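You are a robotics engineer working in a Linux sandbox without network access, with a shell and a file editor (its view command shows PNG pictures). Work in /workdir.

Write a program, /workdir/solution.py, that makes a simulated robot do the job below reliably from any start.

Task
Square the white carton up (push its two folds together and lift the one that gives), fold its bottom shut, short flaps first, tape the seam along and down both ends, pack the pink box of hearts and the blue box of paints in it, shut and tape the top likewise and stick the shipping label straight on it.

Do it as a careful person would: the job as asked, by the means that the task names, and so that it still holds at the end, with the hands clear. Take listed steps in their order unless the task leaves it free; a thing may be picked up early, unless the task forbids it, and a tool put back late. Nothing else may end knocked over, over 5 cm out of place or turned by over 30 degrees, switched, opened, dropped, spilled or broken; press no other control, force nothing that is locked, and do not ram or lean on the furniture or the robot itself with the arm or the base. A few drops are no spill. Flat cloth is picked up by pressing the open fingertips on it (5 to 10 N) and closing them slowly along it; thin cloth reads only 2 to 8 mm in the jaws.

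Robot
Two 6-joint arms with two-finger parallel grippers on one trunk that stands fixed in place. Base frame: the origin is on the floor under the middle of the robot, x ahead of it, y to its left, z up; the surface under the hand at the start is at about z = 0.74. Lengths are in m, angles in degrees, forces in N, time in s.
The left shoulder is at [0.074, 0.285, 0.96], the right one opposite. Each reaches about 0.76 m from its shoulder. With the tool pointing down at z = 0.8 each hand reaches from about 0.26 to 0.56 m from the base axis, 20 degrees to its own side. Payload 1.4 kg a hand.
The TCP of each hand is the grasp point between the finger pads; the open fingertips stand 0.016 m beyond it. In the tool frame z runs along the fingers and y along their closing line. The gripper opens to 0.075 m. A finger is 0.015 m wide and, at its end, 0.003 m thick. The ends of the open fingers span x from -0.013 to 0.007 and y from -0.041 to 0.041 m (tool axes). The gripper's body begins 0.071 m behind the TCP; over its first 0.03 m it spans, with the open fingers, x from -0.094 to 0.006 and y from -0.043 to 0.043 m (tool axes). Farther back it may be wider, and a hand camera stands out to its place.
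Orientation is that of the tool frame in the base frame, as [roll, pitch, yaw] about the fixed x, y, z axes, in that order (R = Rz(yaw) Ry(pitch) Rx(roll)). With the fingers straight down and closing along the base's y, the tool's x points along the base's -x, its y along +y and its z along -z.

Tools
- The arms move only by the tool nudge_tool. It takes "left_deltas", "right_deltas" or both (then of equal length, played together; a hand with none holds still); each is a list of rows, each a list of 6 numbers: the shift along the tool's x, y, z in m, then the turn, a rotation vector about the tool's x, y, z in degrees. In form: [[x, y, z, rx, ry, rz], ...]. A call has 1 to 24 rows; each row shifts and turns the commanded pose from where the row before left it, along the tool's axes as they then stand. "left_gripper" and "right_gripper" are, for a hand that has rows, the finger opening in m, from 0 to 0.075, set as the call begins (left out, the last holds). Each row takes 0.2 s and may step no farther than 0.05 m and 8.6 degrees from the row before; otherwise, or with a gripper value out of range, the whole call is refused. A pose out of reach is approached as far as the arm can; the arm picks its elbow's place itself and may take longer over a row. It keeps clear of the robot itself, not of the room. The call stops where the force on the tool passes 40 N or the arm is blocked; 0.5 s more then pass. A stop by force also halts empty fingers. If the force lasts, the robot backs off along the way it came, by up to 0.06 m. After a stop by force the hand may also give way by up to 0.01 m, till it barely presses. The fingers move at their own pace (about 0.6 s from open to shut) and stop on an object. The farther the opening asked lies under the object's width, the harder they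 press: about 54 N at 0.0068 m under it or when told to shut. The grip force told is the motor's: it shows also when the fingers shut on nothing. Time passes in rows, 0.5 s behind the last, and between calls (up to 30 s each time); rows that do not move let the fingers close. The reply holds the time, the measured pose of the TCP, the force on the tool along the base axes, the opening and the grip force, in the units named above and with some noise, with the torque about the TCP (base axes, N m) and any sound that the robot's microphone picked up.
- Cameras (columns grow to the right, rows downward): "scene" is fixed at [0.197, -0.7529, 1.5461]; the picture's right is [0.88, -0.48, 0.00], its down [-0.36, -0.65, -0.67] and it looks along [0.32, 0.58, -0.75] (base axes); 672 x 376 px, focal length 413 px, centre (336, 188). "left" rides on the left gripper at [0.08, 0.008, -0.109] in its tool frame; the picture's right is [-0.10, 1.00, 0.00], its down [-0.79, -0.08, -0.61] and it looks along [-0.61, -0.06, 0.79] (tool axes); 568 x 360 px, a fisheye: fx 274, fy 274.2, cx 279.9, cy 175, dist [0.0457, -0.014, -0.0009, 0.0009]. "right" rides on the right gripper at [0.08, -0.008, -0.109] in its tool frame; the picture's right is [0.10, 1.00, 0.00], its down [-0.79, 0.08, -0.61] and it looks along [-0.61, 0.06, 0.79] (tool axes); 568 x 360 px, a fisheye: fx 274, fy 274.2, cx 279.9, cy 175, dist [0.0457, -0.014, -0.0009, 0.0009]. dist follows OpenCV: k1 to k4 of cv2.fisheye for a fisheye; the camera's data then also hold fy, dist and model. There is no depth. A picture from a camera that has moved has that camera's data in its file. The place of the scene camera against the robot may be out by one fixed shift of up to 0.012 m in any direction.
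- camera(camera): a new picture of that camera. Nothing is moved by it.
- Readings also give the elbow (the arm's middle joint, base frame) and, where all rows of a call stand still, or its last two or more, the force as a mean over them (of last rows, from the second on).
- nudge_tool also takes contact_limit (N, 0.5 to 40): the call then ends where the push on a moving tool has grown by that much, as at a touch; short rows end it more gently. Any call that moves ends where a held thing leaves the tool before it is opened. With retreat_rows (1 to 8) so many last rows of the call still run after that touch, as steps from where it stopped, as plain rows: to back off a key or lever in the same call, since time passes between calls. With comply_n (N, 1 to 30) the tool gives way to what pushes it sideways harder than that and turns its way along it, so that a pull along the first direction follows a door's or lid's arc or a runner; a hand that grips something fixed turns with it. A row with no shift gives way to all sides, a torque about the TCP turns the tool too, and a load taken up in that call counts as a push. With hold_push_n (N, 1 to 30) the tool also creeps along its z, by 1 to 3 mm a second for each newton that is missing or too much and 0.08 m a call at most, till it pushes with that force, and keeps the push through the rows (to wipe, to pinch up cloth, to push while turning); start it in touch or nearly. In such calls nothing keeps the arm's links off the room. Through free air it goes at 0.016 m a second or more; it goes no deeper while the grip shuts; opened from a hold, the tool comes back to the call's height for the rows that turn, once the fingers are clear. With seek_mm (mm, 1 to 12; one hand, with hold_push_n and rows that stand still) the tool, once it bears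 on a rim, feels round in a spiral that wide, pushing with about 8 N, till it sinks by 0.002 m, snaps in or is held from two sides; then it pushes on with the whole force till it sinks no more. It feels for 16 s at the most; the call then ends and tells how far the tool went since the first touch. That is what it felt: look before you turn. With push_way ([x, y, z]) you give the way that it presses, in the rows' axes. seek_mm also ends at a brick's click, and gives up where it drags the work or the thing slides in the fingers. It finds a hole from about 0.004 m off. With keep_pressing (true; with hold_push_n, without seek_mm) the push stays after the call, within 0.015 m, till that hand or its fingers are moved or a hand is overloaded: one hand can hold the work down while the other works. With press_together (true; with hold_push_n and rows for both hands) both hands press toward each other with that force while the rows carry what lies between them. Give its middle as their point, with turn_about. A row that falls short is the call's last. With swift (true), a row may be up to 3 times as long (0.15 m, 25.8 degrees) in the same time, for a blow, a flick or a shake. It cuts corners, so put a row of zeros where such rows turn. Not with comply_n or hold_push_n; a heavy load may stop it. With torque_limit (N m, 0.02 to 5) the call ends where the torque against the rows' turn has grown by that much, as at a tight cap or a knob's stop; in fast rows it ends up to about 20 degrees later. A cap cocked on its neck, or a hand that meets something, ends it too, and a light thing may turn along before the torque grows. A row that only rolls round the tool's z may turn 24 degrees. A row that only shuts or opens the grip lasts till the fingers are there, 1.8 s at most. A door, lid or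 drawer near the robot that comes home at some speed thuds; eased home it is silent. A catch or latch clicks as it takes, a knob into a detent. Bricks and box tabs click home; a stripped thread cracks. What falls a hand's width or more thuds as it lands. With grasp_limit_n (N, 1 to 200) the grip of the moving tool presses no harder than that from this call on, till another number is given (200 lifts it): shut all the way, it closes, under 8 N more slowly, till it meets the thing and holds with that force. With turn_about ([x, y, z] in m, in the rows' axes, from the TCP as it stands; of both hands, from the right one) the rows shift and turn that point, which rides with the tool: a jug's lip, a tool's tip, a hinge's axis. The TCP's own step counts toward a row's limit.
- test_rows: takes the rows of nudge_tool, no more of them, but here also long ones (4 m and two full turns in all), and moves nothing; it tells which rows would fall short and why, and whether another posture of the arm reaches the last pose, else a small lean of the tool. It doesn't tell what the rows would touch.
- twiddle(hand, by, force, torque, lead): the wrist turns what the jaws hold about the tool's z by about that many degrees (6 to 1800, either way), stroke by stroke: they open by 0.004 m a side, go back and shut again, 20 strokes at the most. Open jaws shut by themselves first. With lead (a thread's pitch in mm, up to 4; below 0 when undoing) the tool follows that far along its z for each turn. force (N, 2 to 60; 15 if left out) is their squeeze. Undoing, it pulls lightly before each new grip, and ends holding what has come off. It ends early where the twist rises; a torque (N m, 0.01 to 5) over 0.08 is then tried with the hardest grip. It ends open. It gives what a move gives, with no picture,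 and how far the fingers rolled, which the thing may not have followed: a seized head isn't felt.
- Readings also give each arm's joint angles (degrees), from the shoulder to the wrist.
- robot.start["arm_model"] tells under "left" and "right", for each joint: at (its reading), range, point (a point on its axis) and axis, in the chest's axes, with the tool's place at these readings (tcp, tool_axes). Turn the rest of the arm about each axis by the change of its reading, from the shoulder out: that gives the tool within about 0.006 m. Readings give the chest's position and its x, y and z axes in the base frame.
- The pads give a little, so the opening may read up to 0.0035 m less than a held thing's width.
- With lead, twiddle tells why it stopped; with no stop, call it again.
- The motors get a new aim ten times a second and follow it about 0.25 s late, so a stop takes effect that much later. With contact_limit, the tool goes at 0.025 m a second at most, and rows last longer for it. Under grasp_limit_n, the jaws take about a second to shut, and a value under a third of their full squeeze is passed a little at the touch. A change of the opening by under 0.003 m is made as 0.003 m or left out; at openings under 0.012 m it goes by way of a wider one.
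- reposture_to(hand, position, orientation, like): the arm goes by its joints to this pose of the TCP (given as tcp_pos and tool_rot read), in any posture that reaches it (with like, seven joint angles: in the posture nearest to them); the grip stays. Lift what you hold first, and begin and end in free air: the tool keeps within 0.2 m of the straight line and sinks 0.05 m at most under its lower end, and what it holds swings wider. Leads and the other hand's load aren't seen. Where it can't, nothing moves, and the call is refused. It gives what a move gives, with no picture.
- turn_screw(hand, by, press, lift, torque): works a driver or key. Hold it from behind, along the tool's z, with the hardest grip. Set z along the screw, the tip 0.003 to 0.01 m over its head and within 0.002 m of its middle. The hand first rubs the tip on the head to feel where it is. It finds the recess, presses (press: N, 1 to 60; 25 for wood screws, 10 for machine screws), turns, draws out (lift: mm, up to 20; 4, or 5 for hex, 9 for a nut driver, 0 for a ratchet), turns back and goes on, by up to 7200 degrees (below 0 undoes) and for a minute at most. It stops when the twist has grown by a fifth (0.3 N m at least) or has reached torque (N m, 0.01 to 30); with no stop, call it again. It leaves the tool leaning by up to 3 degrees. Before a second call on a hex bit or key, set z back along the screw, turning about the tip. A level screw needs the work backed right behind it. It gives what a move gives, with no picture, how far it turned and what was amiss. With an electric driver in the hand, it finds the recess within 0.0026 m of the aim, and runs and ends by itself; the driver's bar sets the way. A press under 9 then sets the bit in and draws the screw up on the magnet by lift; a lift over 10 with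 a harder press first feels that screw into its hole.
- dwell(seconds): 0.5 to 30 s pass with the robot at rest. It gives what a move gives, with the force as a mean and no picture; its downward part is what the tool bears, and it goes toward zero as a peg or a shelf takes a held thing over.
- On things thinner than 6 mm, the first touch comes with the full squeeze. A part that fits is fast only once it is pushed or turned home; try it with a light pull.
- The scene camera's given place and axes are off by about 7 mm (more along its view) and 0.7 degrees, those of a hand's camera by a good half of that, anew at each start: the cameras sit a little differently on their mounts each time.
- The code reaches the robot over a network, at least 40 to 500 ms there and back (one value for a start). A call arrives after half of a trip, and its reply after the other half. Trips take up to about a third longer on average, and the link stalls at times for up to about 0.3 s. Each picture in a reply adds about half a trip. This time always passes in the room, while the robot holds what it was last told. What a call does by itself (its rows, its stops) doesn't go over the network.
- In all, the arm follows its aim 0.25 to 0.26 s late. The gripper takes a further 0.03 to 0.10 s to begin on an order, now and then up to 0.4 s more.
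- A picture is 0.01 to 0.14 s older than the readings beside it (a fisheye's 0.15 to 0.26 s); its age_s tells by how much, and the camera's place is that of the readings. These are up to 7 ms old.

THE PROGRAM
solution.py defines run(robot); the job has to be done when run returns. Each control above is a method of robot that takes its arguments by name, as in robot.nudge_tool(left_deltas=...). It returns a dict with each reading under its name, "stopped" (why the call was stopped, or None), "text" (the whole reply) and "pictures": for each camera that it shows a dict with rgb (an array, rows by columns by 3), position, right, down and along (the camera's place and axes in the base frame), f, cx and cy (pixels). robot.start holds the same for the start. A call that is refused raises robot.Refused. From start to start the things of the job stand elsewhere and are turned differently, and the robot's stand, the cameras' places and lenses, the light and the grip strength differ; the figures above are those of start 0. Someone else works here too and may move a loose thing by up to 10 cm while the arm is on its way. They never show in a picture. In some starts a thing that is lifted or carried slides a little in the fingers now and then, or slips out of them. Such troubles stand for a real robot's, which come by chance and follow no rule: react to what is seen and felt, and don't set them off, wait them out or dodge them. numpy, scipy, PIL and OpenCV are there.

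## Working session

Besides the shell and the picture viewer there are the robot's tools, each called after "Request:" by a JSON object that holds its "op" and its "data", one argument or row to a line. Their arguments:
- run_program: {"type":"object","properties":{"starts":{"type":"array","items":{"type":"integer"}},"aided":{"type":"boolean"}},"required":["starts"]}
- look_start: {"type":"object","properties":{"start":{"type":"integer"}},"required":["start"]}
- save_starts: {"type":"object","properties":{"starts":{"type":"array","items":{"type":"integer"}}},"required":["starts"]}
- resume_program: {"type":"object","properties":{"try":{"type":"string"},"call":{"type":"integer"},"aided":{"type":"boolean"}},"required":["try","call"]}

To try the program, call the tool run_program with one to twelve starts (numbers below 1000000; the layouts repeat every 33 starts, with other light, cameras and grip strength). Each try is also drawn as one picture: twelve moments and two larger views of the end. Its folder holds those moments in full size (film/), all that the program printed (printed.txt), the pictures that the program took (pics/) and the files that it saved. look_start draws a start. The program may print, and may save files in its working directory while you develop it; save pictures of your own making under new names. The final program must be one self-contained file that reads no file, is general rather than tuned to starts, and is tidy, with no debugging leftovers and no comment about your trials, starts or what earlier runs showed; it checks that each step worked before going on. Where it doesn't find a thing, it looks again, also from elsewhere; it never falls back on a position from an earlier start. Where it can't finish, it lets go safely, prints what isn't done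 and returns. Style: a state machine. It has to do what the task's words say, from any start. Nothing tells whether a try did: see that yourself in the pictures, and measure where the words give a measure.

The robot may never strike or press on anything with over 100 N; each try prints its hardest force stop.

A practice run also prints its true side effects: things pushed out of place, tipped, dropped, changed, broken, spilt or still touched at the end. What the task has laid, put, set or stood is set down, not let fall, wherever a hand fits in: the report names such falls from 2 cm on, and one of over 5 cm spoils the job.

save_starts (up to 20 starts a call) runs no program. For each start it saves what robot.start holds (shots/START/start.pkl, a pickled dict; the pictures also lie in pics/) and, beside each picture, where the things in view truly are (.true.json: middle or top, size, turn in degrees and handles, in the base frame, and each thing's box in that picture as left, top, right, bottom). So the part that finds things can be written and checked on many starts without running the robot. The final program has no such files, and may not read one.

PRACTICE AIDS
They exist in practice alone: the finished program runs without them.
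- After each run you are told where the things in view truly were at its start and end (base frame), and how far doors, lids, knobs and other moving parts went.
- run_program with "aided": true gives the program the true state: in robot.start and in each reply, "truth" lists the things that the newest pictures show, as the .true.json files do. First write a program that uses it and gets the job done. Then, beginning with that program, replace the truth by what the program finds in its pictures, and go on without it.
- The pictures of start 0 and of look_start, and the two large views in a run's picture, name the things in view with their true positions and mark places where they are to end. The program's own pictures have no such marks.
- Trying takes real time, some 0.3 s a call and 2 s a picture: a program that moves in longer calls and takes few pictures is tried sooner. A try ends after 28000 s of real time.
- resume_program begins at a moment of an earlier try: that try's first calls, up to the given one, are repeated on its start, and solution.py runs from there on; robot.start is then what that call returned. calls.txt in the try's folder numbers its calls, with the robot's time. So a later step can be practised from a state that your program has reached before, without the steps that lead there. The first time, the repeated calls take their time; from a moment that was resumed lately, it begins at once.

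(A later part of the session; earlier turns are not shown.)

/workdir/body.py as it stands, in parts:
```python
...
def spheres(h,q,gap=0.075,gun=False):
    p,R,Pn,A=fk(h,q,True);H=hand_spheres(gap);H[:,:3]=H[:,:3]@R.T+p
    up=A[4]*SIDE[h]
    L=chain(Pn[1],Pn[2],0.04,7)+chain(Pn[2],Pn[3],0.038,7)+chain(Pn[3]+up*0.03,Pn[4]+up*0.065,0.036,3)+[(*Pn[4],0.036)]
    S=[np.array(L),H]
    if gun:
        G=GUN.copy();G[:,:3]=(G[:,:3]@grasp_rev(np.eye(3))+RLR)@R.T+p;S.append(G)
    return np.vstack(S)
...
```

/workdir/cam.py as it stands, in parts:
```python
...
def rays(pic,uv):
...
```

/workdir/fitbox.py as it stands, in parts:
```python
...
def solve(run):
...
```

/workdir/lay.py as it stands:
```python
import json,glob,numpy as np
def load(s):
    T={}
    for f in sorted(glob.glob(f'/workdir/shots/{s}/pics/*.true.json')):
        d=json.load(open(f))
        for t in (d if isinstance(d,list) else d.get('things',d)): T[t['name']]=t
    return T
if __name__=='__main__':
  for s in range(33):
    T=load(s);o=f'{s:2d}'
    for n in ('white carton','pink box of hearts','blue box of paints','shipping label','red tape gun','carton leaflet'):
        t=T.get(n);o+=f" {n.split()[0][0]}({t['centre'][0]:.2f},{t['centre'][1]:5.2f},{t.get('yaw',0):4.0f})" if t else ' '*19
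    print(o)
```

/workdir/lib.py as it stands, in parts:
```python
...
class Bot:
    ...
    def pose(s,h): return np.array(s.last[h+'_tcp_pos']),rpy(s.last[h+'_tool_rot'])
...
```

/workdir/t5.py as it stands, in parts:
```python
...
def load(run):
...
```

```bash
cd /workdir
mkdir -p src && cat > src/a_geometry.py <<'E'
"""Square up, fold, tape, pack and label a carton with a two-armed robot.

The program is a state machine (class Job). Lengths are in m, angles in degrees, forces in N,
all in the robot's base frame unless a name says otherwise.
"""
from dataclasses import dataclass, field, replace
from itertools import combinations, product

import cv2
import numpy as np
from scipy.spatial.transform import Rotation


class Setback(Exception):
    """A step did not give the result that it should."""


# ---------------------------------------------------------------- geometry

X, Y, Z = np.eye(3)
ZERO = np.zeros(3)
LEVEL = X + Y
TABLE = 0.74


def vec(*values):
    return np.array(values, float)


def norm(v):
    return np.linalg.norm(v, axis=-1)


def unit(v):
    return v / np.maximum(norm(v), 1e-12)[..., None]


def sin(angle):
    return np.sin(np.radians(angle))


def cos(angle):
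    return np.cos(np.radians(angle))


def wrap(angle, period=360):
    return (angle + period / 2) % period - period / 2


def heading(angle):
    return vec(cos(angle), sin(angle), 0)


def azimuth(v):
    return np.degrees(np.arctan2(v[1], v[0]))


def at_height(p, z):
    return vec(p[0], p[1], z)


def turn(axis, angle=1.0):
    """The rotation by the rotation vector axis * angle."""
    return Rotation.from_rotvec(axis * angle, degrees=True).as_matrix()


def turn_between(a, b):
    """The rotation vector from orientation a to b, in a's axes."""
    return Rotation.from_matrix(a.T @ b).as_rotvec(degrees=True)


def frame(z, x):
    z = unit(z)
    x = unit(x - z * (x @ z))
    return np.column_stack([x, np.cross(z, x), z])


def tool(bearing, tilt, roll=0.0):
    """A hand whose fingers point down, raised by tilt toward bearing and rolled about themselves."""
    return turn(Z, bearing) @ turn(Y, 180 - tilt) @ turn(Z, roll)


@dataclass
class Block:
    """An upright box: its middle, its size and the bearing of its first side."""
    middle: np.ndarray
    size: np.ndarray
    bearing: float = 0.0

    def distance(self, points):
        local = np.abs((points - self.middle) @ turn(Z, self.bearing)) - self.size / 2
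        return norm(np.maximum(local, 0)) + np.minimum(local.max(-1), 0)

    def corners(self):
        signs = np.array(list(product((-0.5, 0.5), repeat=3)))
        return self.middle + (signs * self.size) @ turn(Z, self.bearing).T


def beads(start, end, radius, count):
    """A row of spheres (x, y, z, radius)."""
    return np.c_[np.linspace(start, end, count), np.full(count, radius)]


def placed(spheres, p, R):
    """Spheres given in the frame (p, R), in the base frame; p and R may be stacks."""
    middles = spheres[:, :3] @ np.swapaxes(R, -1, -2) + p[..., None, :]
    return np.concatenate([middles, np.broadcast_to(spheres[:, 3:], middles[..., :1].shape)], -1)


# ---------------------------------------------------------------- kinematics

SIDES = {'left': 1, 'right': -1}
LOWER = vec(-148, -88, 2, -88, 2, -118)
UPPER = vec(173, 118, 175, 88, 178, 118)
UPPER_ARM, FOREARM, ELBOW_STEP, WRIST_LINK = 0.264, 0.245, 0.06, 0.074
WRIST_TO_TCP = vec(0.044, 0, 0.1663)
TIP = vec(-0.003, 0, 0.016)
OPEN = 0.075
ROBOT_BODY = [Block(vec(-0.05, 0, 0.7), vec(0.4, 0.9, 0.3)), Block(vec(-0.045, 0, 1.3), vec(0.08, 0.08, 1))]


def shoulder(side):
    return vec(0.06, 0.3 * side, 0.96)


def linkage(side, q):
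    """Joint points, joint axes, TCP and tool orientation for joint angles q (or a stack of them)."""
    q1, q2, q3, q4, q5, q6 = np.moveaxis(np.asarray(q, float)[..., None], -2, 0)
    out = cos(q1) * X - side * sin(q1) * Y
    across, up = np.cross(Z, out), np.broadcast_to(Z, out.shape)

    def pitched(angle):
        return cos(angle) * out - sin(angle) * up, sin(angle) * out + cos(angle) * up

    fore, fore_up = pitched(q2 + q3 - 90)
    link, link_up = pitched(q2 + q3 + q4 - 90)
    yaw, roll = side * (q5 - 90), -side * q6
    z, y = cos(yaw) * link + sin(yaw) * across, cos(yaw) * across - sin(yaw) * link
    R = np.stack([sin(roll) * y - cos(roll) * link_up, cos(roll) * y + sin(roll) * link_up, z], -1)
    base = shoulder(side) + 0.02 * out
    elbow = base + UPPER_ARM * pitched(q2)[1]
    knuckle = elbow + FOREARM * fore + ELBOW_STEP * fore_up
    wrist = knuckle + WRIST_LINK * link
    points = np.stack([base - 0.02 * out, base, elbow, knuckle, wrist, wrist], -2)
    axes = np.stack([-side * up, across, across, across, side * link_up, -side * z], -2)
    return points, axes, wrist + R @ WRIST_TO_TCP, R


def forward(side, q):
    return linkage(side, q)[2:]


def inverse(side, p, R):
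    """Joint angles for a TCP pose, and how many degrees they are inside their range (below 0: outside)."""
    wrist = p - R @ WRIST_TO_TCP - shoulder(side)
    bearing = azimuth(wrist)
    out, across = heading(bearing), heading(bearing + 90)
    x, y, z = R.T
    pitch = wrap(np.degrees(np.arctan2(-z[2], z @ out)) - 90) + 90
    yaw = np.degrees(np.arcsin(np.clip(z @ across, -1, 1)))
    roll = np.degrees(np.arctan2(x @ across, y @ across))
    ahead, above = wrist @ out - 0.02 - WRIST_LINK * cos(pitch), wrist[2] + WRIST_LINK * sin(pitch)
    span, fore = np.hypot(ahead, above), np.hypot(FOREARM, ELBOW_STEP)
    bend = np.arccos(np.clip((span ** 2 - UPPER_ARM ** 2 - fore ** 2) / (2 * UPPER_ARM * fore), -1, 1))
    q2 = np.degrees(np.arctan2(ahead, above) - np.arctan2(fore * np.sin(bend), UPPER_ARM + fore * np.cos(bend)))
    q3 = np.degrees(bend + np.arctan2(ELBOW_STEP, FOREARM))
    q = vec(-side * bearing, q2, q3, pitch - q2 - q3 + 90, 90 + side * yaw, -side * roll)
    return q, min((q - LOWER).min(), (UPPER - q).min(), 500 * (UPPER_ARM + fore - span))


def jacobian(side, q, point):
    """Shift of a point on the hand and turn of the hand, for a radian of each joint."""
    points, axes = linkage(side, q)[:2]
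    return np.vstack([np.cross(axes, point - points).T, axes.T])


def hand_spheres(gap):
    parts = [beads((-0.044, 0, -0.11), (-0.044, 0, -0.17), 0.036, 3),
             beads((0.01, 0, -0.125), (0.07, 0, -0.12), 0.008, 4), [(0.087, 0, -0.118, 0.02)]]
    for sign in (1, -1):
        y = sign * gap / 2
        parts += [beads((0, y + sign * 0.002, 0.010), (0, y + sign * 0.008, -0.055), 0.008, 7),
                  beads((-0.012, y + sign * 0.003, -0.002), (-0.065, y + sign * 0.008, -0.06), 0.008, 7),
                  beads((-0.016, y + sign * 0.007, -0.03), (-0.03, y + sign * 0.01, -0.056), 0.013, 3),
                  beads((-0.012, sign * 0.026, -0.086), (-0.076, sign * 0.026, -0.086), 0.021, 3)]
    return np.vstack(parts)


def arm_spheres(side, q, hand):
    """Spheres that cover an arm, with those of the hand given in the tool frame."""
    points, axes, p, R = linkage(side, q)
    _, base, elbow, knuckle, wrist, _ = np.moveaxis(points, -2, 0)
    back = side * axes[..., 4, :]
    links = [(base, elbow, 0.04, 6), (elbow, knuckle, 0.038, 7),
             (knuckle + 0.03 * back, wrist + 0.065 * back, 0.036, 3), (wrist, wrist, 0.036, 1)]
    parts = []
    for start, end, radius, count in links:
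        middles = np.linspace(start, end, count, axis=-2)
        parts.append(np.concatenate([middles, np.full_like(middles[..., :1], radius)], -1))
    return np.concatenate(parts + [placed(hand, p, R)], -2)


def sphere_gap(a, b):
    """The least gap between two sets of spheres; either may be a stack."""
    square = ((a[..., :3] ** 2).sum(-1)[..., :, None] + (b[..., :3] ** 2).sum(-1)[..., None, :]
              - 2 * a[..., :3] @ np.swapaxes(b[..., :3], -1, -2))
    return (np.sqrt(np.maximum(square, 0)) - a[..., :, None, 3] - b[..., None, :, 3]).min((-1, -2))
E
cat > t3.py <<'E'
import sys;sys.path.insert(0,'src')
import a_geometry as g,kin,lib,numpy as np,time,pickle,cv2,cam
rng=np.random.default_rng(0)
for h,s in kin.SIDE.items():
    for i in range(50):
        q=rng.uniform([-10,-15,40,-70,20,-100],[75,70,150,78,160,100]);a=kin.fk(h,q,True);b=g.linkage(s,q)
        assert np.allclose(a[0],b[2]) and np.allclose(a[1],b[3]) and np.allclose(a[2],b[0]) and np.allclose(a[3],b[1])
        assert np.allclose(kin.ik(h,*a[:2])[0],g.inverse(s,*a[:2])[0])
assert np.allclose(lib.tool(20,30,40),g.tool(20,30,40))
t=time.time();Q=rng.uniform(0,90,(2000,6));S=g.arm_spheres(1,Q,g.hand_spheres(0.05));print(S.shape,time.time()-t);d=g.sphere_gap(S,S[0]);print(time.time()-t)
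D=pickle.load(open('runs/057_start29/data.pkl','rb'));ims=[]
for d in (D[0],D[5],D[35],D[45]):
    pic=d['pic'];im=pic['rgb'][...,::-1].copy();H,W=im.shape[:2];uv=np.stack(np.meshgrid(np.arange(W),np.arange(H)),-1);r=cam.rays(pic,uv)
    S=np.vstack([g.arm_spheres(s,kin.ik(h,np.array(d['last'][h+'_tcp_pos']),kin.rpy(d['last'][h+'_tool_rot']))[0],g.hand_spheres(0.075)) for h,s in kin.SIDE.items()])
    c=S[:,:3]-pic['position'];k=g.norm(c)>0.05;c=c[k];al=r@c.T;m=((al>0)&((c**2).sum(1)-al**2<S[k,3]**2)).any(-1)
    im[m,1]=np.minimum(im[m,1].astype(int)+70,255);ims.append(cv2.resize(im,(672,400)))
cv2.imwrite('v/m.png',np.vstack([np.hstack(ims[:2]),np.hstack(ims[2:])]))
E
python3 t3.py
```

```text
(2000, 65, 4) 0.00657963752746582
0.19783568382263184
```

View /workdir/v/m.png

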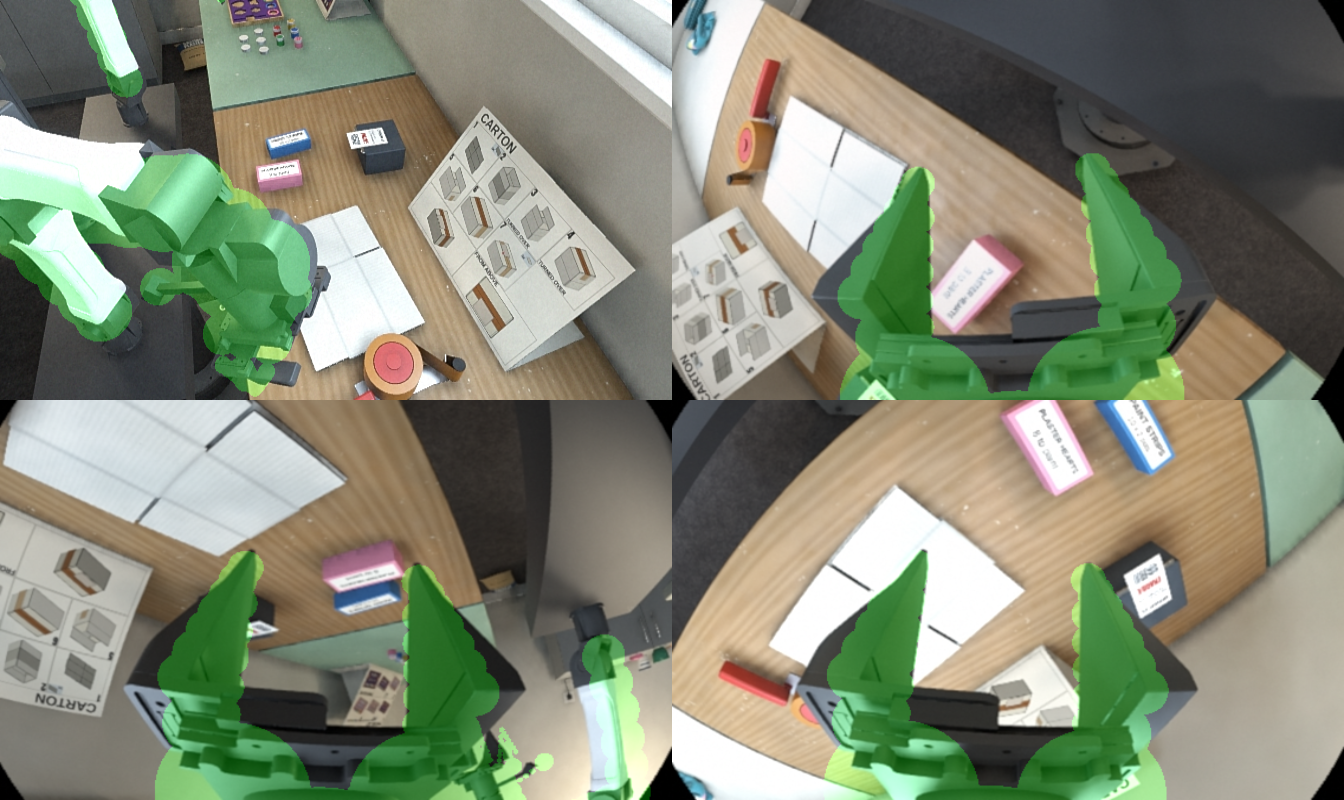

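```bash
cd /workdir && python3 - <<'E'
p='src/a_geometry.py';s=open(p).read()
s=s.replace("""             beads((0.01, 0, -0.125), (0.07, 0, -0.12), 0.008, 4), [(0.087, 0, -0.118, 0.02)]]""","""             beads((-0.004, -0.036, -0.074), (-0.004, 0.036, -0.074), 0.015, 4),
             beads((0.01, 0, -0.125), (0.07, 0, -0.12), 0.008, 4), [(0.087, 0, -0.118, 0.02)]]""")
s=s.replace("""beads((0, y + sign * 0.002, 0.010), (0, y + sign * 0.008, -0.055), 0.008, 7),""","""beads((0, y + sign * 0.002, 0.010), (0, y + sign * 0.005, -0.026), 0.008, 5),
                  beads((-0.001, y + sign * 0.008, -0.041), (-0.001, y + sign * 0.012, -0.057), 0.013, 2),""")
s=s.replace("beads((-0.012, sign * 0.026, -0.086), (-0.076, sign * 0.026, -0.086), 0.021, 3)","beads((-0.016, sign * 0.026, -0.09), (-0.076, sign * 0.026, -0.086), 0.021, 3)")
open(p,'w').write(s)
E
cat > src/b_arms.py <<'E'


# ---------------------------------------------------------------- arms

STIFFNESS = np.radians([80, 80, 80, 10, 10, 10])  # N m a degree
FLEX = vec(0.03, 0.03, 0.03, 0.7, 0.7, 0.7)  # degrees a N m that the motors' readings miss
FRICTION = vec(0.3, 0.7, 1.0, 0.9, 0.55, 0.58)  # degrees
TRIM_LIMIT = vec(3, 4.5, 4, 14, 12, 12)
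HAND_WEIGHT, HAND_CENTRE = 9.5, vec(-0.04, 0, -0.11)
ARM_GUARD = 0.02
ELBOW_ROOM = 0.035


class Slipped(Setback):
    """What a hand carried has left it."""


@dataclass
class Aim:
    """The tool point `at` is to be at p, with the tool turned R, pushing with `force`.

    Along the direction `soft` the place is left to what the tool touches.
    """
    p: np.ndarray
    R: np.ndarray
    at: np.ndarray = field(default_factory=TIP.copy)
    force: np.ndarray = field(default_factory=ZERO.copy)
    soft: np.ndarray = None

    @property
    def tcp(self):
        return self.p - self.R @ self.at

    def by(self, shift):
        return replace(self, p=self.p + shift)

    def back(self, distance):
        return self.by(-distance * self.R[:, 2])

    def pushing(self, force, soft=None):
        return replace(self, force=force, soft=soft)


@dataclass
class Load:
    """What a hand carries, in the tool frame."""
    weight: float
    centre: np.ndarray
    spheres: np.ndarray


class Arm:
    """One arm: where it truly is, and which commands bring its soft joints to an aim."""

    def __init__(self, name, start):
        self.name, self.side = name, SIDES[name]
        self.offset, self.trim, self.sense = np.zeros((3, 6))
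        self.friction = FRICTION.copy()
        self.load = self.aim = None
        self.adrift = False
        self.read(start)
        self.command, self.aim = self.reading, self.here()
        picture, (p, R) = start['pictures'][name], self.reading
        self.given_mount = R.T @ (picture['position'] - p), R.T @ camera_axes(picture)
        self.mount = self.given_mount

    def read(self, reply):
        turned = Rotation.from_euler('xyz', reply[self.name + '_tool_rot'], degrees=True)
        self.reading = np.array(reply[self.name + '_tcp_pos']), turned.as_matrix()
        self.gap = reply[self.name + '_finger_gap']
        self.locate()

    def locate(self):
        self.q = self.true_angles(inverse(self.side, *self.reading)[0])
        self.p, self.R = forward(self.side, self.q)

    def true_angles(self, read):
        q = read + self.offset
        return q - FLEX * (self.hand_torque(q) + self.work_torque(q, self.aim))

    def torque(self, q, at, force):
        p, R = forward(self.side, q)
        return force @ jacobian(self.side, q, p + R @ at)[:3]

    def hand_torque(self, q):
        return self.torque(q, HAND_CENTRE, HAND_WEIGHT * Z)

    def work_torque(self, q, aim):
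        carrying = self.torque(q, self.load.centre, self.load.weight * Z) if self.load else 0
        return carrying + (self.torque(q, aim.at, aim.force) if aim else 0)

    def point(self, at=TIP):
        return self.p + self.R @ at

    def here(self, at=TIP):
        return Aim(self.point(at), self.R, at)

    def posture(self, q):
        return Aim(*forward(self.side, q), ZERO)

    def angles(self, aim):
        return inverse(self.side, aim.tcp, aim.R)[0]

    def margin(self, *aims):
        """How many degrees the joints stay inside their range at these aims."""
        least = []
        for aim in aims:
            q, margin = inverse(self.side, aim.tcp, aim.R)
            least.append(min(margin + 4, (q - self.offset - LOWER).min(), (UPPER + self.offset - q).min()))
        return min(least)

    def spheres(self, q=None):
        hand = hand_spheres(self.gap)
        return arm_spheres(self.side, self.q if q is None else q,
                           np.vstack([hand, self.load.spheres]) if self.load else hand)

    def yielded(self, aim, lead=0.0):
        if aim.soft is None:
            return aim
        ahead = (self.point(aim.at) - aim.p) @ aim.soft + lead * np.sign(aim.force @ aim.soft)
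        return aim.by(aim.soft * np.clip(ahead, -0.02, 0.02))

    def between(self, a, b, share, by_joints):
        if by_joints:
            p, R = forward(self.side, self.angles(a) * (1 - share) + self.angles(b) * share)
            p = p + R @ b.at
        else:
            p, R = (a.tcp + a.R @ b.at) * (1 - share) + b.p * share, a.R @ turn(turn_between(a.R, b.R), share)
        return Aim(p, R, b.at, a.force * (1 - share) + b.force * share)

    def commands(self, aims):
        """Joint commands for a way, with an allowance for sag and for friction."""
        resting, self.sense = self.q, np.zeros(6)
        commands = [inverse(self.side, *self.command)[0]]
        for aim in aims:
            q, margin = inverse(self.side, aim.tcp, aim.R)
            if margin < -4:
                raise Setback(f'the {self.name} hand cannot reach {aim.p.round(2)}')
            moves = np.abs(q - resting) > 0.12
            self.sense, resting = np.where(moves, np.sign(q - resting), self.sense), np.where(moves, q, resting)
            work = self.work_torque(q, aim)
            q = q - self.offset + FLEX * (work + self.hand_torque(q)) + work / STIFFNESS
            commands.append(np.clip(q + self.trim + self.friction * self.sense, LOWER + 1 + vec(0, 0, 15, 0, 0, 0),
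                                    UPPER - 1))
        return commands


def stride(a, b, step, angle):
    """How many rows it takes from pose a to pose b."""
    return max(1, int(np.ceil(max(norm(b[0] - a[0]) / step, norm(turn_between(a[1], b[1])) / angle))))


class Rig:
    """Both arms and the cameras."""

    def __init__(self, robot):
        self.robot = robot
        self.arms = {name: Arm(name, robot.start) for name in SIDES}
        self.left, self.right = self.arms.values()
        self.scene_pose = None
        self.obstacles = {'table': Block(vec(0.7, 0, TABLE - 0.1), vec(1.2, 3, 0.2))}
        self.heard = ''
        self.random = np.random.default_rng(0)

    def other(self, arm):
        return self.left if arm is self.right else self.right

    def call(self, control, **arguments):
        try:
            reply = getattr(self.robot, control)(**arguments)
        except self.robot.Refused as refusal:
            raise Setback(f'{control} was refused: {refusal}')
        for arm in self.arms.values():
            arm.read(reply)
        self.heard += ''.join(line for line in reply['text'].splitlines() if line.startswith('heard'))
        return reply

    def send(self, poses, jaws, **options):
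        """Plays commanded poses as rows; tells why they were stopped, if they were."""
        for first in range(0, len(next(iter(poses.values()))), 24):
            arguments = {name + '_gripper': float(np.clip(gap, 0, OPEN)) for name, gap in jaws.items()}
            for name, way in poses.items():
                way = [self.arms[name].command] + way[first:first + 24]
                arguments[name + '_deltas'] = [[*map(float, R.T @ (p2 - p)), *map(float, turn_between(R, R2))]
                                               for (p, R), (p2, R2) in zip(way, way[1:])]
            reply = self.call('nudge_tool', **arguments, **options)
            short = [arm for name, arm in self.arms.items() if f'{name} hand out of reach' in reply['text']]
            for name, way in poses.items():
                self.arms[name].command = way[first:first + 24][-1]
            for arm in self.arms.values() if reply['stopped'] else short:
                arm.command, arm.adrift = arm.reading, arm.adrift or not reply['stopped']
            if reply['stopped'] or short:
                return reply['stopped'] or 'a hand fell short of its way'
        return None

    def way_points(self, legs, step, angle, by_joints):
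        """Aims at even steps along the legs, equally many for each hand."""
        points = {name: [] for name in legs}
        last = {name: self.arms[name].yielded(self.arms[name].aim) for name in legs}
        for k in range(max(map(len, legs.values()))):
            goal = {name: self.arms[name].yielded(way[min(k, len(way) - 1)], 0.002) for name, way in legs.items()}
            count = max(stride((last[name].tcp, last[name].R), (aim.tcp, aim.R), step, angle)
                        for name, aim in goal.items())
            for name, aim in goal.items():
                points[name] += [self.arms[name].between(last[name], aim, (i + 1) / count, by_joints)
                                 for i in range(count)]
            last = goal
        return points

    def poses(self, points, still):
        commands = {name: self.arms[name].commands(aims) for name, aims in points.items()}
        poses = {name: [] for name in points}
        for k in range(len(next(iter(points.values())))):
            count = max(stride(forward(SIDES[name], way[k]), forward(SIDES[name], way[k + 1]), 0.044, 7.8)
                        for name, way in commands.items())
            count = max(count, *(int(np.abs(way[k + 1] - way[k]).max() / 10) + 1 for way in commands.values()))
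            for name, way in commands.items():
                poses[name] += zip(*forward(SIDES[name], np.linspace(way[k], way[k + 1], count + 1)[1:]))
        return {name: way + way[-1:] * still for name, way in poses.items()}

    def move(self, left=None, right=None, times=1, gain=0.7, step=0.03, angle=6, still=2, free=False,
             by_joints=False, jaws=None, retries=2):
        """Takes each hand through its aims, then trims its commands by `gain` of what is missing.

        A free move starts untrimmed. `times` repeats the last aim.
        """
        legs = {name: way if isinstance(way, list) else [way] for name, way in zip(SIDES, (left, right)) if way}
        arms = [self.arms[name] for name in legs]
        for _ in range(times):
            points = self.way_points(legs, step, angle, by_joints)
            before = {arm.name: arm.q for arm in arms}
            for arm in arms:
                arm.trim = arm.trim * (not free)
            poses = self.poses(points, still)
            for arm in arms:
                legs[arm.name] = legs[arm.name][-1:]
                arm.aim = legs[arm.name][0]
            stopped = self.send(poses, jaws or {})
            if stopped:
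                return self.after_stop(stopped, retries, gain=gain, step=step, jaws=jaws)
            for arm in arms:
                missing = arm.angles(arm.yielded(arm.aim)) - arm.q
                if not free:
                    arm.trim = np.clip(arm.trim + gain * missing, -TRIM_LIMIT, TRIM_LIMIT)
                elif still >= 3 and not arm.load:
                    lag = np.clip(missing * arm.sense, -0.6, 0.6) * (np.abs(arm.q - before[arm.name]) > 1.5)
                    arm.friction = np.clip(arm.friction + 0.25 * lag, 0.4 * FRICTION, 1.8 * FRICTION)

    def after_stop(self, reason, retries, **options):
        """A stop drops both hands' commands. Card that springs out of empty jaws is no reason to end a move."""
        goals = {name: arm.aim for name, arm in self.arms.items()}
        for arm in self.arms.values():
            arm.aim = arm.here(arm.aim.at)
        if 'held thing' in reason:
            for arm in self.arms.values():
                if arm.load and f'{arm.name} hand' in reason:
                    arm.load = None
                    raise Slipped(f'the {arm.name} hand lost what it held')
            if retries:
                return self.move(**goals, **options, retries=retries - 1)
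        for arm in self.arms.values():
            arm.trim = np.zeros(6)
        raise Setback(reason)

    def grip(self, limit=200, **gaps):
        stopped = self.send({name: [self.arms[name].command] for name in gaps}, gaps, grasp_limit_n=limit)
        if stopped:
            self.after_stop(stopped, 0)

    def anchor(self, arm):
        """Makes the commanded pose known again after a row fell short."""
        p, R = arm.reading
        self.call('reposture_to', hand=arm.name, position=p.tolist(),
                  orientation=Rotation.from_matrix(R).as_euler('xyz', degrees=True).tolist())
        arm.command, arm.adrift, arm.aim = (p, R), False, arm.here()

    def clearance(self, arm, q, other, ignore=()):
        spheres = arm.spheres(q)
        gaps = [sphere_gap(spheres, other) - ARM_GUARD]
        lower = spheres[..., 6:, :]
        for block in ROBOT_BODY + [block for name, block in self.obstacles.items() if name not in ignore]:
            gaps.append((block.distance(lower[..., :3]) - lower[..., 3]).min(-1))
        return np.min(gaps, 0)

    def route(self, arm, goal, other, ignore):
        """Postures that lead round the obstacles to the goal, and how far the way cuts into them."""
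        def judge(vias):
            ends = np.broadcast_to([arm.q, goal], (len(vias), 2, 6))
            corners = np.concatenate([ends[:, :1], vias, ends[:, 1:]], 1)
            way = np.linspace(corners[:, :-1], corners[:, 1:], 8, endpoint=False, axis=2).reshape(len(vias), -1, 6)
            gaps, tcp = self.clearance(arm, way, other, ignore), forward(arm.side, way)[0]
            wanted = np.minimum(ELBOW_ROOM, (at_ends + 0.25 * norm(tcp[:, :, None] - end_points)).min(-1) - 0.004)
            lack = np.maximum(wanted - gaps, 0).max(1)
            return lack, lack * 100 + np.abs(np.diff(corners, axis=1)).max(2).sum(1) / 400

        at_ends = self.clearance(arm, np.array([arm.q, goal]), other, ignore)
        end_points = forward(arm.side, np.array([arm.q, goal]))[0]
        best, spread = np.linspace(arm.q, goal, 4)[1:3], np.full((2, 6), 22.0)
        lack = judge(best[None])[0][0]
        if lack == 0:
            return [], 0
        for _ in range(7):
            noise = self.random.normal(size=(60, 2, 6)) + self.random.normal(size=(60, 1, 6))
            vias = np.clip(best + 0.7 * spread * noise, LOWER + vec(90, 45, 35, 10, 15, 10), UPPER - 10)
            vias[0] = best
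            lacks, costs = judge(vias)
            elite = np.argsort(costs)[:8]
            best, lack, spread = vias[elite[0]], lacks[elite[0]], 0.5 * spread + 0.5 * vias[elite].std(0)
        return [arm.posture(q) for q in best], lack

    def travel(self, left=None, right=None, jaws=None, ignore=()):
        """Takes the hands through free air, round the known things and each other."""
        goals = {name: aim for name, aim in zip(SIDES, (left, right)) if aim}
        options = dict(free=True, by_joints=True, step=0.045, angle=8, still=3)
        for name in goals:
            if self.arms[name].adrift:
                self.anchor(self.arms[name])
        ends = {name: self.arms[name].angles(aim) for name, aim in goals.items()}
        if len(goals) == 2:
            ways = [np.linspace(arm.q, ends[name], 16) for name, arm in self.arms.items()]
            gaps = np.minimum(self.clearance(self.left, ways[0], self.right.spheres(ways[1]), ignore),
                              self.clearance(self.right, ways[1], self.left.spheres(ways[0]), ignore))
            if gaps.min() >= min(ELBOW_ROOM, gaps[0], gaps[-1]) - 0.002:
                return self.move(**goals, jaws=jaws, **options)

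        def blocked(name):
            arm = self.arms[name]
            return -sphere_gap(arm.spheres(ends[name]), self.other(arm).spheres())

        for name in sorted(goals, key=blocked):
            arm = self.arms[name]
            vias, lack = self.route(arm, ends[name], self.other(arm).spheres(), ignore)
            if lack > ELBOW_ROOM:
                raise Setback(f'the {name} hand has no free way')
            self.move(**{name: vias + [goals[name]]}, jaws={name: jaws[name]} if name in (jaws or {}) else None,
                      **options)

    def look(self, camera):
        picture = self.robot.camera(camera=camera)['pictures'][camera]
        view = View(camera, picture, np.vstack([arm.spheres() for arm in self.arms.values()]))
        if camera in self.arms:
            arm = self.arms[camera]
            R = view.axes @ arm.given_mount[1].T
            view.read = inverse(arm.side, view.position - R @ arm.given_mount[0], R)[0]
        self.place(view)
        return view

    def place(self, view):
        """Gives a view its calibrated pose."""
        if view.camera in self.arms:
            arm = self.arms[view.camera]
            view.q = arm.true_angles(view.read)
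            p, R = forward(arm.side, view.q)
            view.position, view.axes = p + R @ arm.mount[0], R @ arm.mount[1]
        elif self.scene_pose:
            view.position, view.axes = self.scene_pose
E
cat > src/c_vision.py <<'E'


# ---------------------------------------------------------------- pictures and calibration

def camera_axes(picture):
    return frame(vec(*picture['along']), vec(*picture['right']))


class View:
    """A picture, its camera, and the spheres of the arms that may hide things in it."""

    def __init__(self, camera, picture, arms):
        self.camera, self.rgb, self.arms = camera, np.ascontiguousarray(picture['rgb']), arms
        self.position, self.axes = vec(*picture['position']), camera_axes(picture)
        self.focal = vec(picture['f'], picture.get('fy', picture['f']))
        self.centre = vec(picture['cx'], picture['cy'])
        self.lens = np.r_[picture['dist'][::-1], 1] if picture.get('model') == 'fisheye' else None
        self.size = vec(*self.rgb.shape[1::-1])
        self.read = self.q = None
        self.free = self.free_pixels()

    def project(self, points):
        local = (points - self.position) @ self.axes
        if self.lens is None:
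            return self.centre + self.focal * local[..., :2] / np.maximum(local[..., 2:], 1e-3)
        radius = np.maximum(norm(local[..., :2]), 1e-9)
        angle = np.minimum(np.arctan2(radius, local[..., 2]), 1.5)
        return self.centre + self.focal * local[..., :2] * (angle * np.polyval(self.lens, angle ** 2) / radius)[..., None]

    def local_rays(self, pixels):
        flat = (pixels - self.centre) / self.focal
        if self.lens is None:
            return unit(np.concatenate([flat, np.ones_like(flat[..., :1])], -1))
        radius = angle = norm(flat)[..., None]
        for _ in range(6):
            angle = radius / np.polyval(self.lens, angle ** 2)
        return np.concatenate([unit(flat) * np.sin(angle), np.cos(angle)], -1)

    def on_plane(self, pixels, z):
        rays = self.local_rays(pixels) @ self.axes.T
        return self.position + rays * (z - self.position[2]) / np.minimum(rays[..., 2:], -1e-3)

    def free_pixels(self):
        """A mask of the pixels that show neither the arms nor the rim of the lens."""
        width, height = self.size.astype(int)
        pixels = np.stack(np.meshgrid(np.arange(1.5, width, 4), np.arange(1.5, height, 4)), -1)
        rays = self.local_rays(pixels)
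        middles = (self.arms[:, :3] - self.position) @ self.axes
        apart = norm(middles) > 0.045
        middles, radii = middles[apart], self.arms[apart, 3] + 0.002 + 0.006 * (norm(middles[apart]) > 0.25)
        along = rays @ middles.T
        hidden = ((along > 0) & (norm(middles) ** 2 - along ** 2 < radii ** 2)).any(-1)
        if self.lens is not None:
            hidden |= rays[..., 2] < cos(60)
        return cv2.resize((~hidden).astype(np.uint8), (width, height), interpolation=cv2.INTER_NEAREST)

    def sample(self, image, pixels):
        """Values of an image of this view at pixels of any shape; 0 outside of it."""
        flat = pixels.reshape(-1, 2).astype(np.float32)
        padded = np.pad(flat, ((0, -len(flat) % 256), (0, 0))).reshape(-1, 256, 2)
        values = cv2.remap(image, padded, None, cv2.INTER_LINEAR).reshape(-1, *image.shape[2:])
        return values[:len(flat)].reshape(*pixels.shape[:-1], *image.shape[2:])

    def shows(self, points):
        return self.sample(self.free, self.project(points)) > 0


def table_grid(z, step):
    return np.stack([*np.meshgrid(np.arange(0.1, 0.9, step), np.arange(-0.8, 0.6, step)), ], -1) @ [X, Y] + z * Z


def features(view):
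    """Pixels and descriptors of marks, found in the picture as it is and as seen from straight above."""
    sift = cv2.SIFT_create(900, contrastThreshold=0.012, enable_precise_upscale=True)
    grey = cv2.cvtColor(view.rgb, cv2.COLOR_RGB2GRAY)
    grid = table_grid(TABLE, 0.0015)[::-1]
    pixels, distance = view.project(grid), norm(grid - view.position)
    sharp = distance ** 2 < 0.004 * view.focal[0] * (view.position[2] - TABLE)
    found = []
    for image, mask, lookup in ((grey, view.free, None),
                                (view.sample(grey, pixels), view.sample(view.free, pixels) * sharp, pixels)):
        keys, descriptors = sift.detectAndCompute(image, cv2.erode(mask.astype(np.uint8), np.ones((7, 7))))
        if len(keys) < 2:
            found.append(None)
            continue
        spots = np.float32([key.pt for key in keys])
        if lookup is not None:
            spots = cv2.remap(np.float32(lookup), spots[None], None, cv2.INTER_LINEAR)[0]
        found.append((spots, np.sqrt(descriptors / descriptors.sum(1, keepdims=True))))
    return found


def matched_rays(views):
    """For each mark seen in two views: their numbers, and the two rays in the cameras' axes."""
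    marks, matches = [features(view) for view in views], []
    for i, j in combinations(range(len(views)), 2):
        for first, second in zip(marks[i], marks[j]):
            if not first or not second or norm(views[i].position - views[j].position) < 0.04:
                continue
            unlike = 1 - first[1] @ second[1].T
            best, (least, runner_up) = unlike.argmin(1), np.partition(unlike, 1, axis=1)[:, :2].T
            good = (unlike.argmin(0)[best] == np.arange(len(best))) & (least < 0.55 * runner_up) & (least < 0.1)
            matches.append(np.c_[np.tile([i, j], (good.sum(), 1)), views[i].local_rays(first[0][good]),
                                 views[j].local_rays(second[0][best[good]])])
    matches = np.vstack(matches)
    return matches[:, :2].astype(int), matches[:, 2:].reshape(-1, 2, 3)


def calibrate(rig, views):
    """Finds the joints' offsets and the cameras' true poses by making all rays to the same marks meet.

    Gives the marks as points in space.
    """
    pairs, local = matched_rays(views)
    scene = next(view for view in views if view.camera == 'scene')
    given_scene, count = (scene.position, scene.axes), len(views)
    arm_doubt = [1.2, 0.6, 0.6, 3, 3, 3] + [0.004] * 3 + [0.4] * 3
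    doubt = np.array(arm_doubt * 2 + [0.01] * 3 + [0.7] * 3 + ([0.0005] * 3 + [0.13] * 3) * count)
    state = np.zeros(len(doubt))
    for tolerance in [*np.geomspace(0.05, 0.0015, 16), *[0.0015] * 4]:
        chain = np.zeros((count, 6, len(state)))
        rig.scene_pose = given_scene[0] + state[24:27], turn(state[27:30]) @ given_scene[1]
        for arm, part in zip(rig.arms.values(), state[:24].reshape(2, 12)):
            arm.offset = part[:6].copy()
            arm.mount = arm.given_mount[0] + part[6:9], turn(part[9:]) @ arm.given_mount[1]
        for k, view in enumerate(views):
            rig.place(view)
            if view.camera == 'scene':
                chain[k, :, 24:30] = np.eye(6)
            else:
                side, first = SIDES[view.camera], 12 * (view.camera == 'right')
                chain[k, :, first:first + 6] = jacobian(side, view.q, view.position) * np.repeat([np.radians(1), 1], 3)[:, None]
                chain[k, :, first + 6:first + 12] = np.kron(np.eye(2), forward(side, view.q)[1])
            own = slice(30 + 6 * k, 36 + 6 * k)
            chain[k, :, own] = np.eye(6)
            view.position, view.axes = view.position + state[own][:3], turn(state[own][3:]) @ view.axes
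        origins = np.array([view.position for view in views])[pairs]
        a, b = np.einsum('nkij,nkj->kni', np.array([view.axes for view in views])[pairs], local)
        base = origins[:, 1] - origins[:, 0]
        across_a, across_b, normal = np.cross(base, a), np.cross(base, b), np.cross(a, b)
        scale = np.hypot(norm(across_a), norm(across_b))[:, None]
        miss = (normal * base).sum(1, keepdims=True) / scale
        by_shift = normal / scale - miss * (np.cross(a, across_a) + np.cross(b, across_b)) / scale ** 2
        slopes = np.zeros((len(pairs), count, 6))
        rows = np.arange(len(pairs))
        slopes[rows, pairs[:, 0]] = np.c_[-by_shift, np.radians(np.cross(across_b, a)) / scale]
        slopes[rows, pairs[:, 1]] = np.c_[by_shift, np.radians(np.cross(b, across_a)) / scale]
        weight = 0.5 / tolerance / (1 + (miss / tolerance) ** 2)
        slopes, chain = slopes.reshape(len(pairs), -1) * weight, chain.reshape(6 * count, -1)
        state -= np.linalg.solve(chain.T @ (slopes.T @ slopes) @ chain + np.diag(doubt ** -2),
                                 chain.T @ (slopes.T @ (miss * weight)[:, 0]) + state / doubt ** 2)
    good = np.abs(miss[:, 0]) < 0.002
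    support = np.bincount(pairs[good].ravel(), minlength=count)
    for camera in ('left', 'right', 'scene'):
        if np.median([n for n, view in zip(support, views) if view.camera == camera]) < 40:
            raise Setback(f'the {camera} camera could not be calibrated')
    for arm in rig.arms.values():
        arm.locate()
        arm.aim = arm.here()
    depth = (across_b * normal).sum(1) / np.maximum(norm(normal) ** 2, 1e-9)
    return (origins[:, 0] + depth[:, None] * a)[good & (norm(normal) > 0.2) & (depth > 0.05)]
E
cat > build.sh <<'E'
#!/bin/bash
cd /workdir && cat src/[a-z]_*.py > prog.py && python3 -c "import prog"
E
chmod +x build.sh; ./build.sh
cat > offl.py <<'E'
"offline: a rig and views from a run's data.pkl"
from prog import *
import pickle,time
np.set_printoptions(precision=3,suppress=True,linewidth=200)
class Fake:
    def __init__(s,start): s.start=start
    def camera(s,camera): return {'pictures':{camera:s.pic}}
def views57(start,idx=None):
    D=pickle.load(open(f'runs/057_start{start}/data.pkl','rb'));rb=Fake(pickle.load(open(f'shots/{start}/start.pkl','rb')));rig=Rig(rb);V=[]
    for i,d in enumerate(D):
        if idx is not None and i not in idx: continue
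        for a in rig.arms.values(): a.read(d['last'])
        rb.pic=d['pic'];V.append(rig.look(d['h']))
    return rig,V,D
E
cat > t3.py <<'E'
from offl import *
rng=np.random.default_rng(0)
for s in(29,8):
  for k in range(3):
    idx=[0,*(1+rng.choice(29,10,replace=False)),*(30+rng.choice(30,10,replace=False))]
    rig,V,D=views57(s,idx);t=time.time();pts=calibrate(rig,V)
    w=pts[(np.abs(pts[:,2]-0.74)<0.012)&(pts[:,1]>0.03)&(pts[:,1]<0.4)&(pts[:,0]>0.3)&(pts[:,0]<0.7)]
    print(s,'%.1fs'%(time.time()-t),len(pts),'table z %.4f (%d)'%(np.median(w[:,2]),len(w)),'scene',(rig.scene_pose[0]-D[0]['pic']['position'])*1e3)
    for a in rig.arms.values(): print('   ',a.offset.round(2),((a.mount[0]-a.given_mount[0])*1e3).round(1),turn_between(a.given_mount[1],a.mount[1]).round(2))
E
python3 t3.py
```

```text
29 4.6s 5861 table z 0.7354 (434) scene [ 3.67  -7.571 -7.738]
    [ 0.11  0.41 -0.13  2.03  2.03  1.9 ] [ 2.7  0.1 -2.6] [-0.18 -0.03 -0.06]
    [ 0.41  0.5   0.11  0.51 -0.46 -2.73] [ 1.1 -0.3 -4.2] [-0.21 -0.34 -0.32]
29 4.4s 7884 table z 0.7366 (646) scene [ 3.907 -4.173 -7.165]
    [ 0.02 -0.04  0.26  2.13  1.97  2.04] [ 1.6  0.5 -2.6] [-0.12 -0.05 -0.09]
    [ 0.65  0.69 -0.08  0.6  -0.4  -2.68] [ 2.  -0.4 -4.7] [-0.28 -0.32 -0.3 ]
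29 4.1s 5476 table z 0.7367 (378) scene [-0.179 -3.348 -4.207]
    [-0.08  0.08  0.07  1.99  1.95  1.92] [ 2.7  0.3 -1.9] [-0.13 -0.   -0.05]
    [ 0.47  0.49  0.12  0.44 -0.38 -2.71] [ 1.6 -0.4 -4.8] [-0.23 -0.34 -0.32]
8 4.3s 3476 table z 0.7371 (430) scene [ 0.773 -6.328 -0.59 ]
    [ 0.57  0.01  0.   -4.   -1.1   4.61] [0.1 2.3 0.8] [ 0.11  0.1  -0.09]
    [-1.97  0.03  0.85 -1.63 -1.33 -0.71] [-6.7 -3.   2.2] [0.37 0.21 0.24]
8 4.2s 5768 table z 0.7348 (327) scene [ 5.134 -3.091 -0.356]
    [ 0.33 -0.41  0.65 -4.42 -1.3   4.81] [-1.6  2.1  3. ] [ 0.17  0.13 -0.07]
    [-1.84  0.35  0.61 -1.53 -1.26 -0.84] [-7.5 -2.8  3.4] [0.32 0.18 0.21]
8 4.0s 3954 table z 0.7351 (338) scene [ 1.715 -6.603  1.692]
    [ 0.43 -0.43  0.8  -4.74 -1.14  4.82] [0.2 2.2 1.7] [ 0.17  0.06 -0.13]
    [-1.89  0.2   0.37 -1.29 -1.18 -1.07] [-6.4 -3.2  3.3] [0.33 0.2  0.23]
```

```bash
cd /workdir && cat > t3.py <<'E'
from offl import *
from lay import load
out=[]
for s in range(33):
    st=pickle.load(open(f'shots/{s}/start.pkl','rb'));rb=Fake(st);rig=Rig(rb);T=load(s)
    for cam in('scene','left','right'):
        rb.pic=st['pictures'][cam];v=rig.look(cam);G=table_grid(TABLE,0.01).reshape(-1,3);G=G[(G[:,0]>0.36)&(G[:,0]<0.62)&(np.abs(G[:,1]+0.1)<0.5)];G=G[v.shows(G)]
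        c=v.sample(v.rgb,v.project(G)).astype(float)+4;L=np.log(c[:,[0,2]]/c[:,1:2])
        w=(L[:,0]>0.05)&(L[:,0]<0.5)&(L[:,1]<-0.12)
        if w.sum()<30: continue
        wood=np.median(c[w],0);k=(c.min(1)>1.25*wood[1])&(c.max(1)<255)
        white=np.median(c[k],0) if k.sum()>20 else wood*np.nan
        f=lambda c:np.log(c[[0,2]]/c[1])
        out.append(np.r_[s,len(cam),wood,f(wood),white,f(white),f(wood)-f(white),(c.min(1)>=257).mean()])
o=np.array(out);print(np.nanpercentile(o[:,2:],[0,5,50,95,100],axis=0).round(2))
E
python3 t3.py; python3 - <<'E'
import cv2,glob,numpy as np
fs=sorted(glob.glob('/workdir/runs/057_start29/pics/*right.png'))
fs2=sorted(glob.glob('/workdir/runs/049_start18/pics/*right.png'))
ims=[cv2.imread(f) for f in fs2[:2]+[fs[0],fs[8],fs[19],fs[26]]]
cv2.imwrite('/workdir/v/m.png',np.vstack([np.hstack(ims[:3]),np.hstack(ims[3:6])]) if len(ims)==6 else np.hstack(ims))
E
```

```text
[[131.   109.    80.     0.08  -0.34 181.   184.   178.    -0.12  -0.03   0.11  -0.34   0.  ]
 [134.   116.    88.9    0.11  -0.32 192.8  203.   202.6   -0.07  -0.02   0.15  -0.33   0.  ]
 [171.   144.   112.     0.15  -0.27 230.   238.   238.    -0.04   0.01   0.19  -0.27   0.  ]
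 [199.1  172.2  138.2    0.19  -0.18 245.   248.2  249.     0.01   0.04   0.22  -0.17   0.22]
 [234.   194.   148.     0.22  -0.15 248.   252.   251.     0.02   0.07   0.24  -0.15   0.45]]
```

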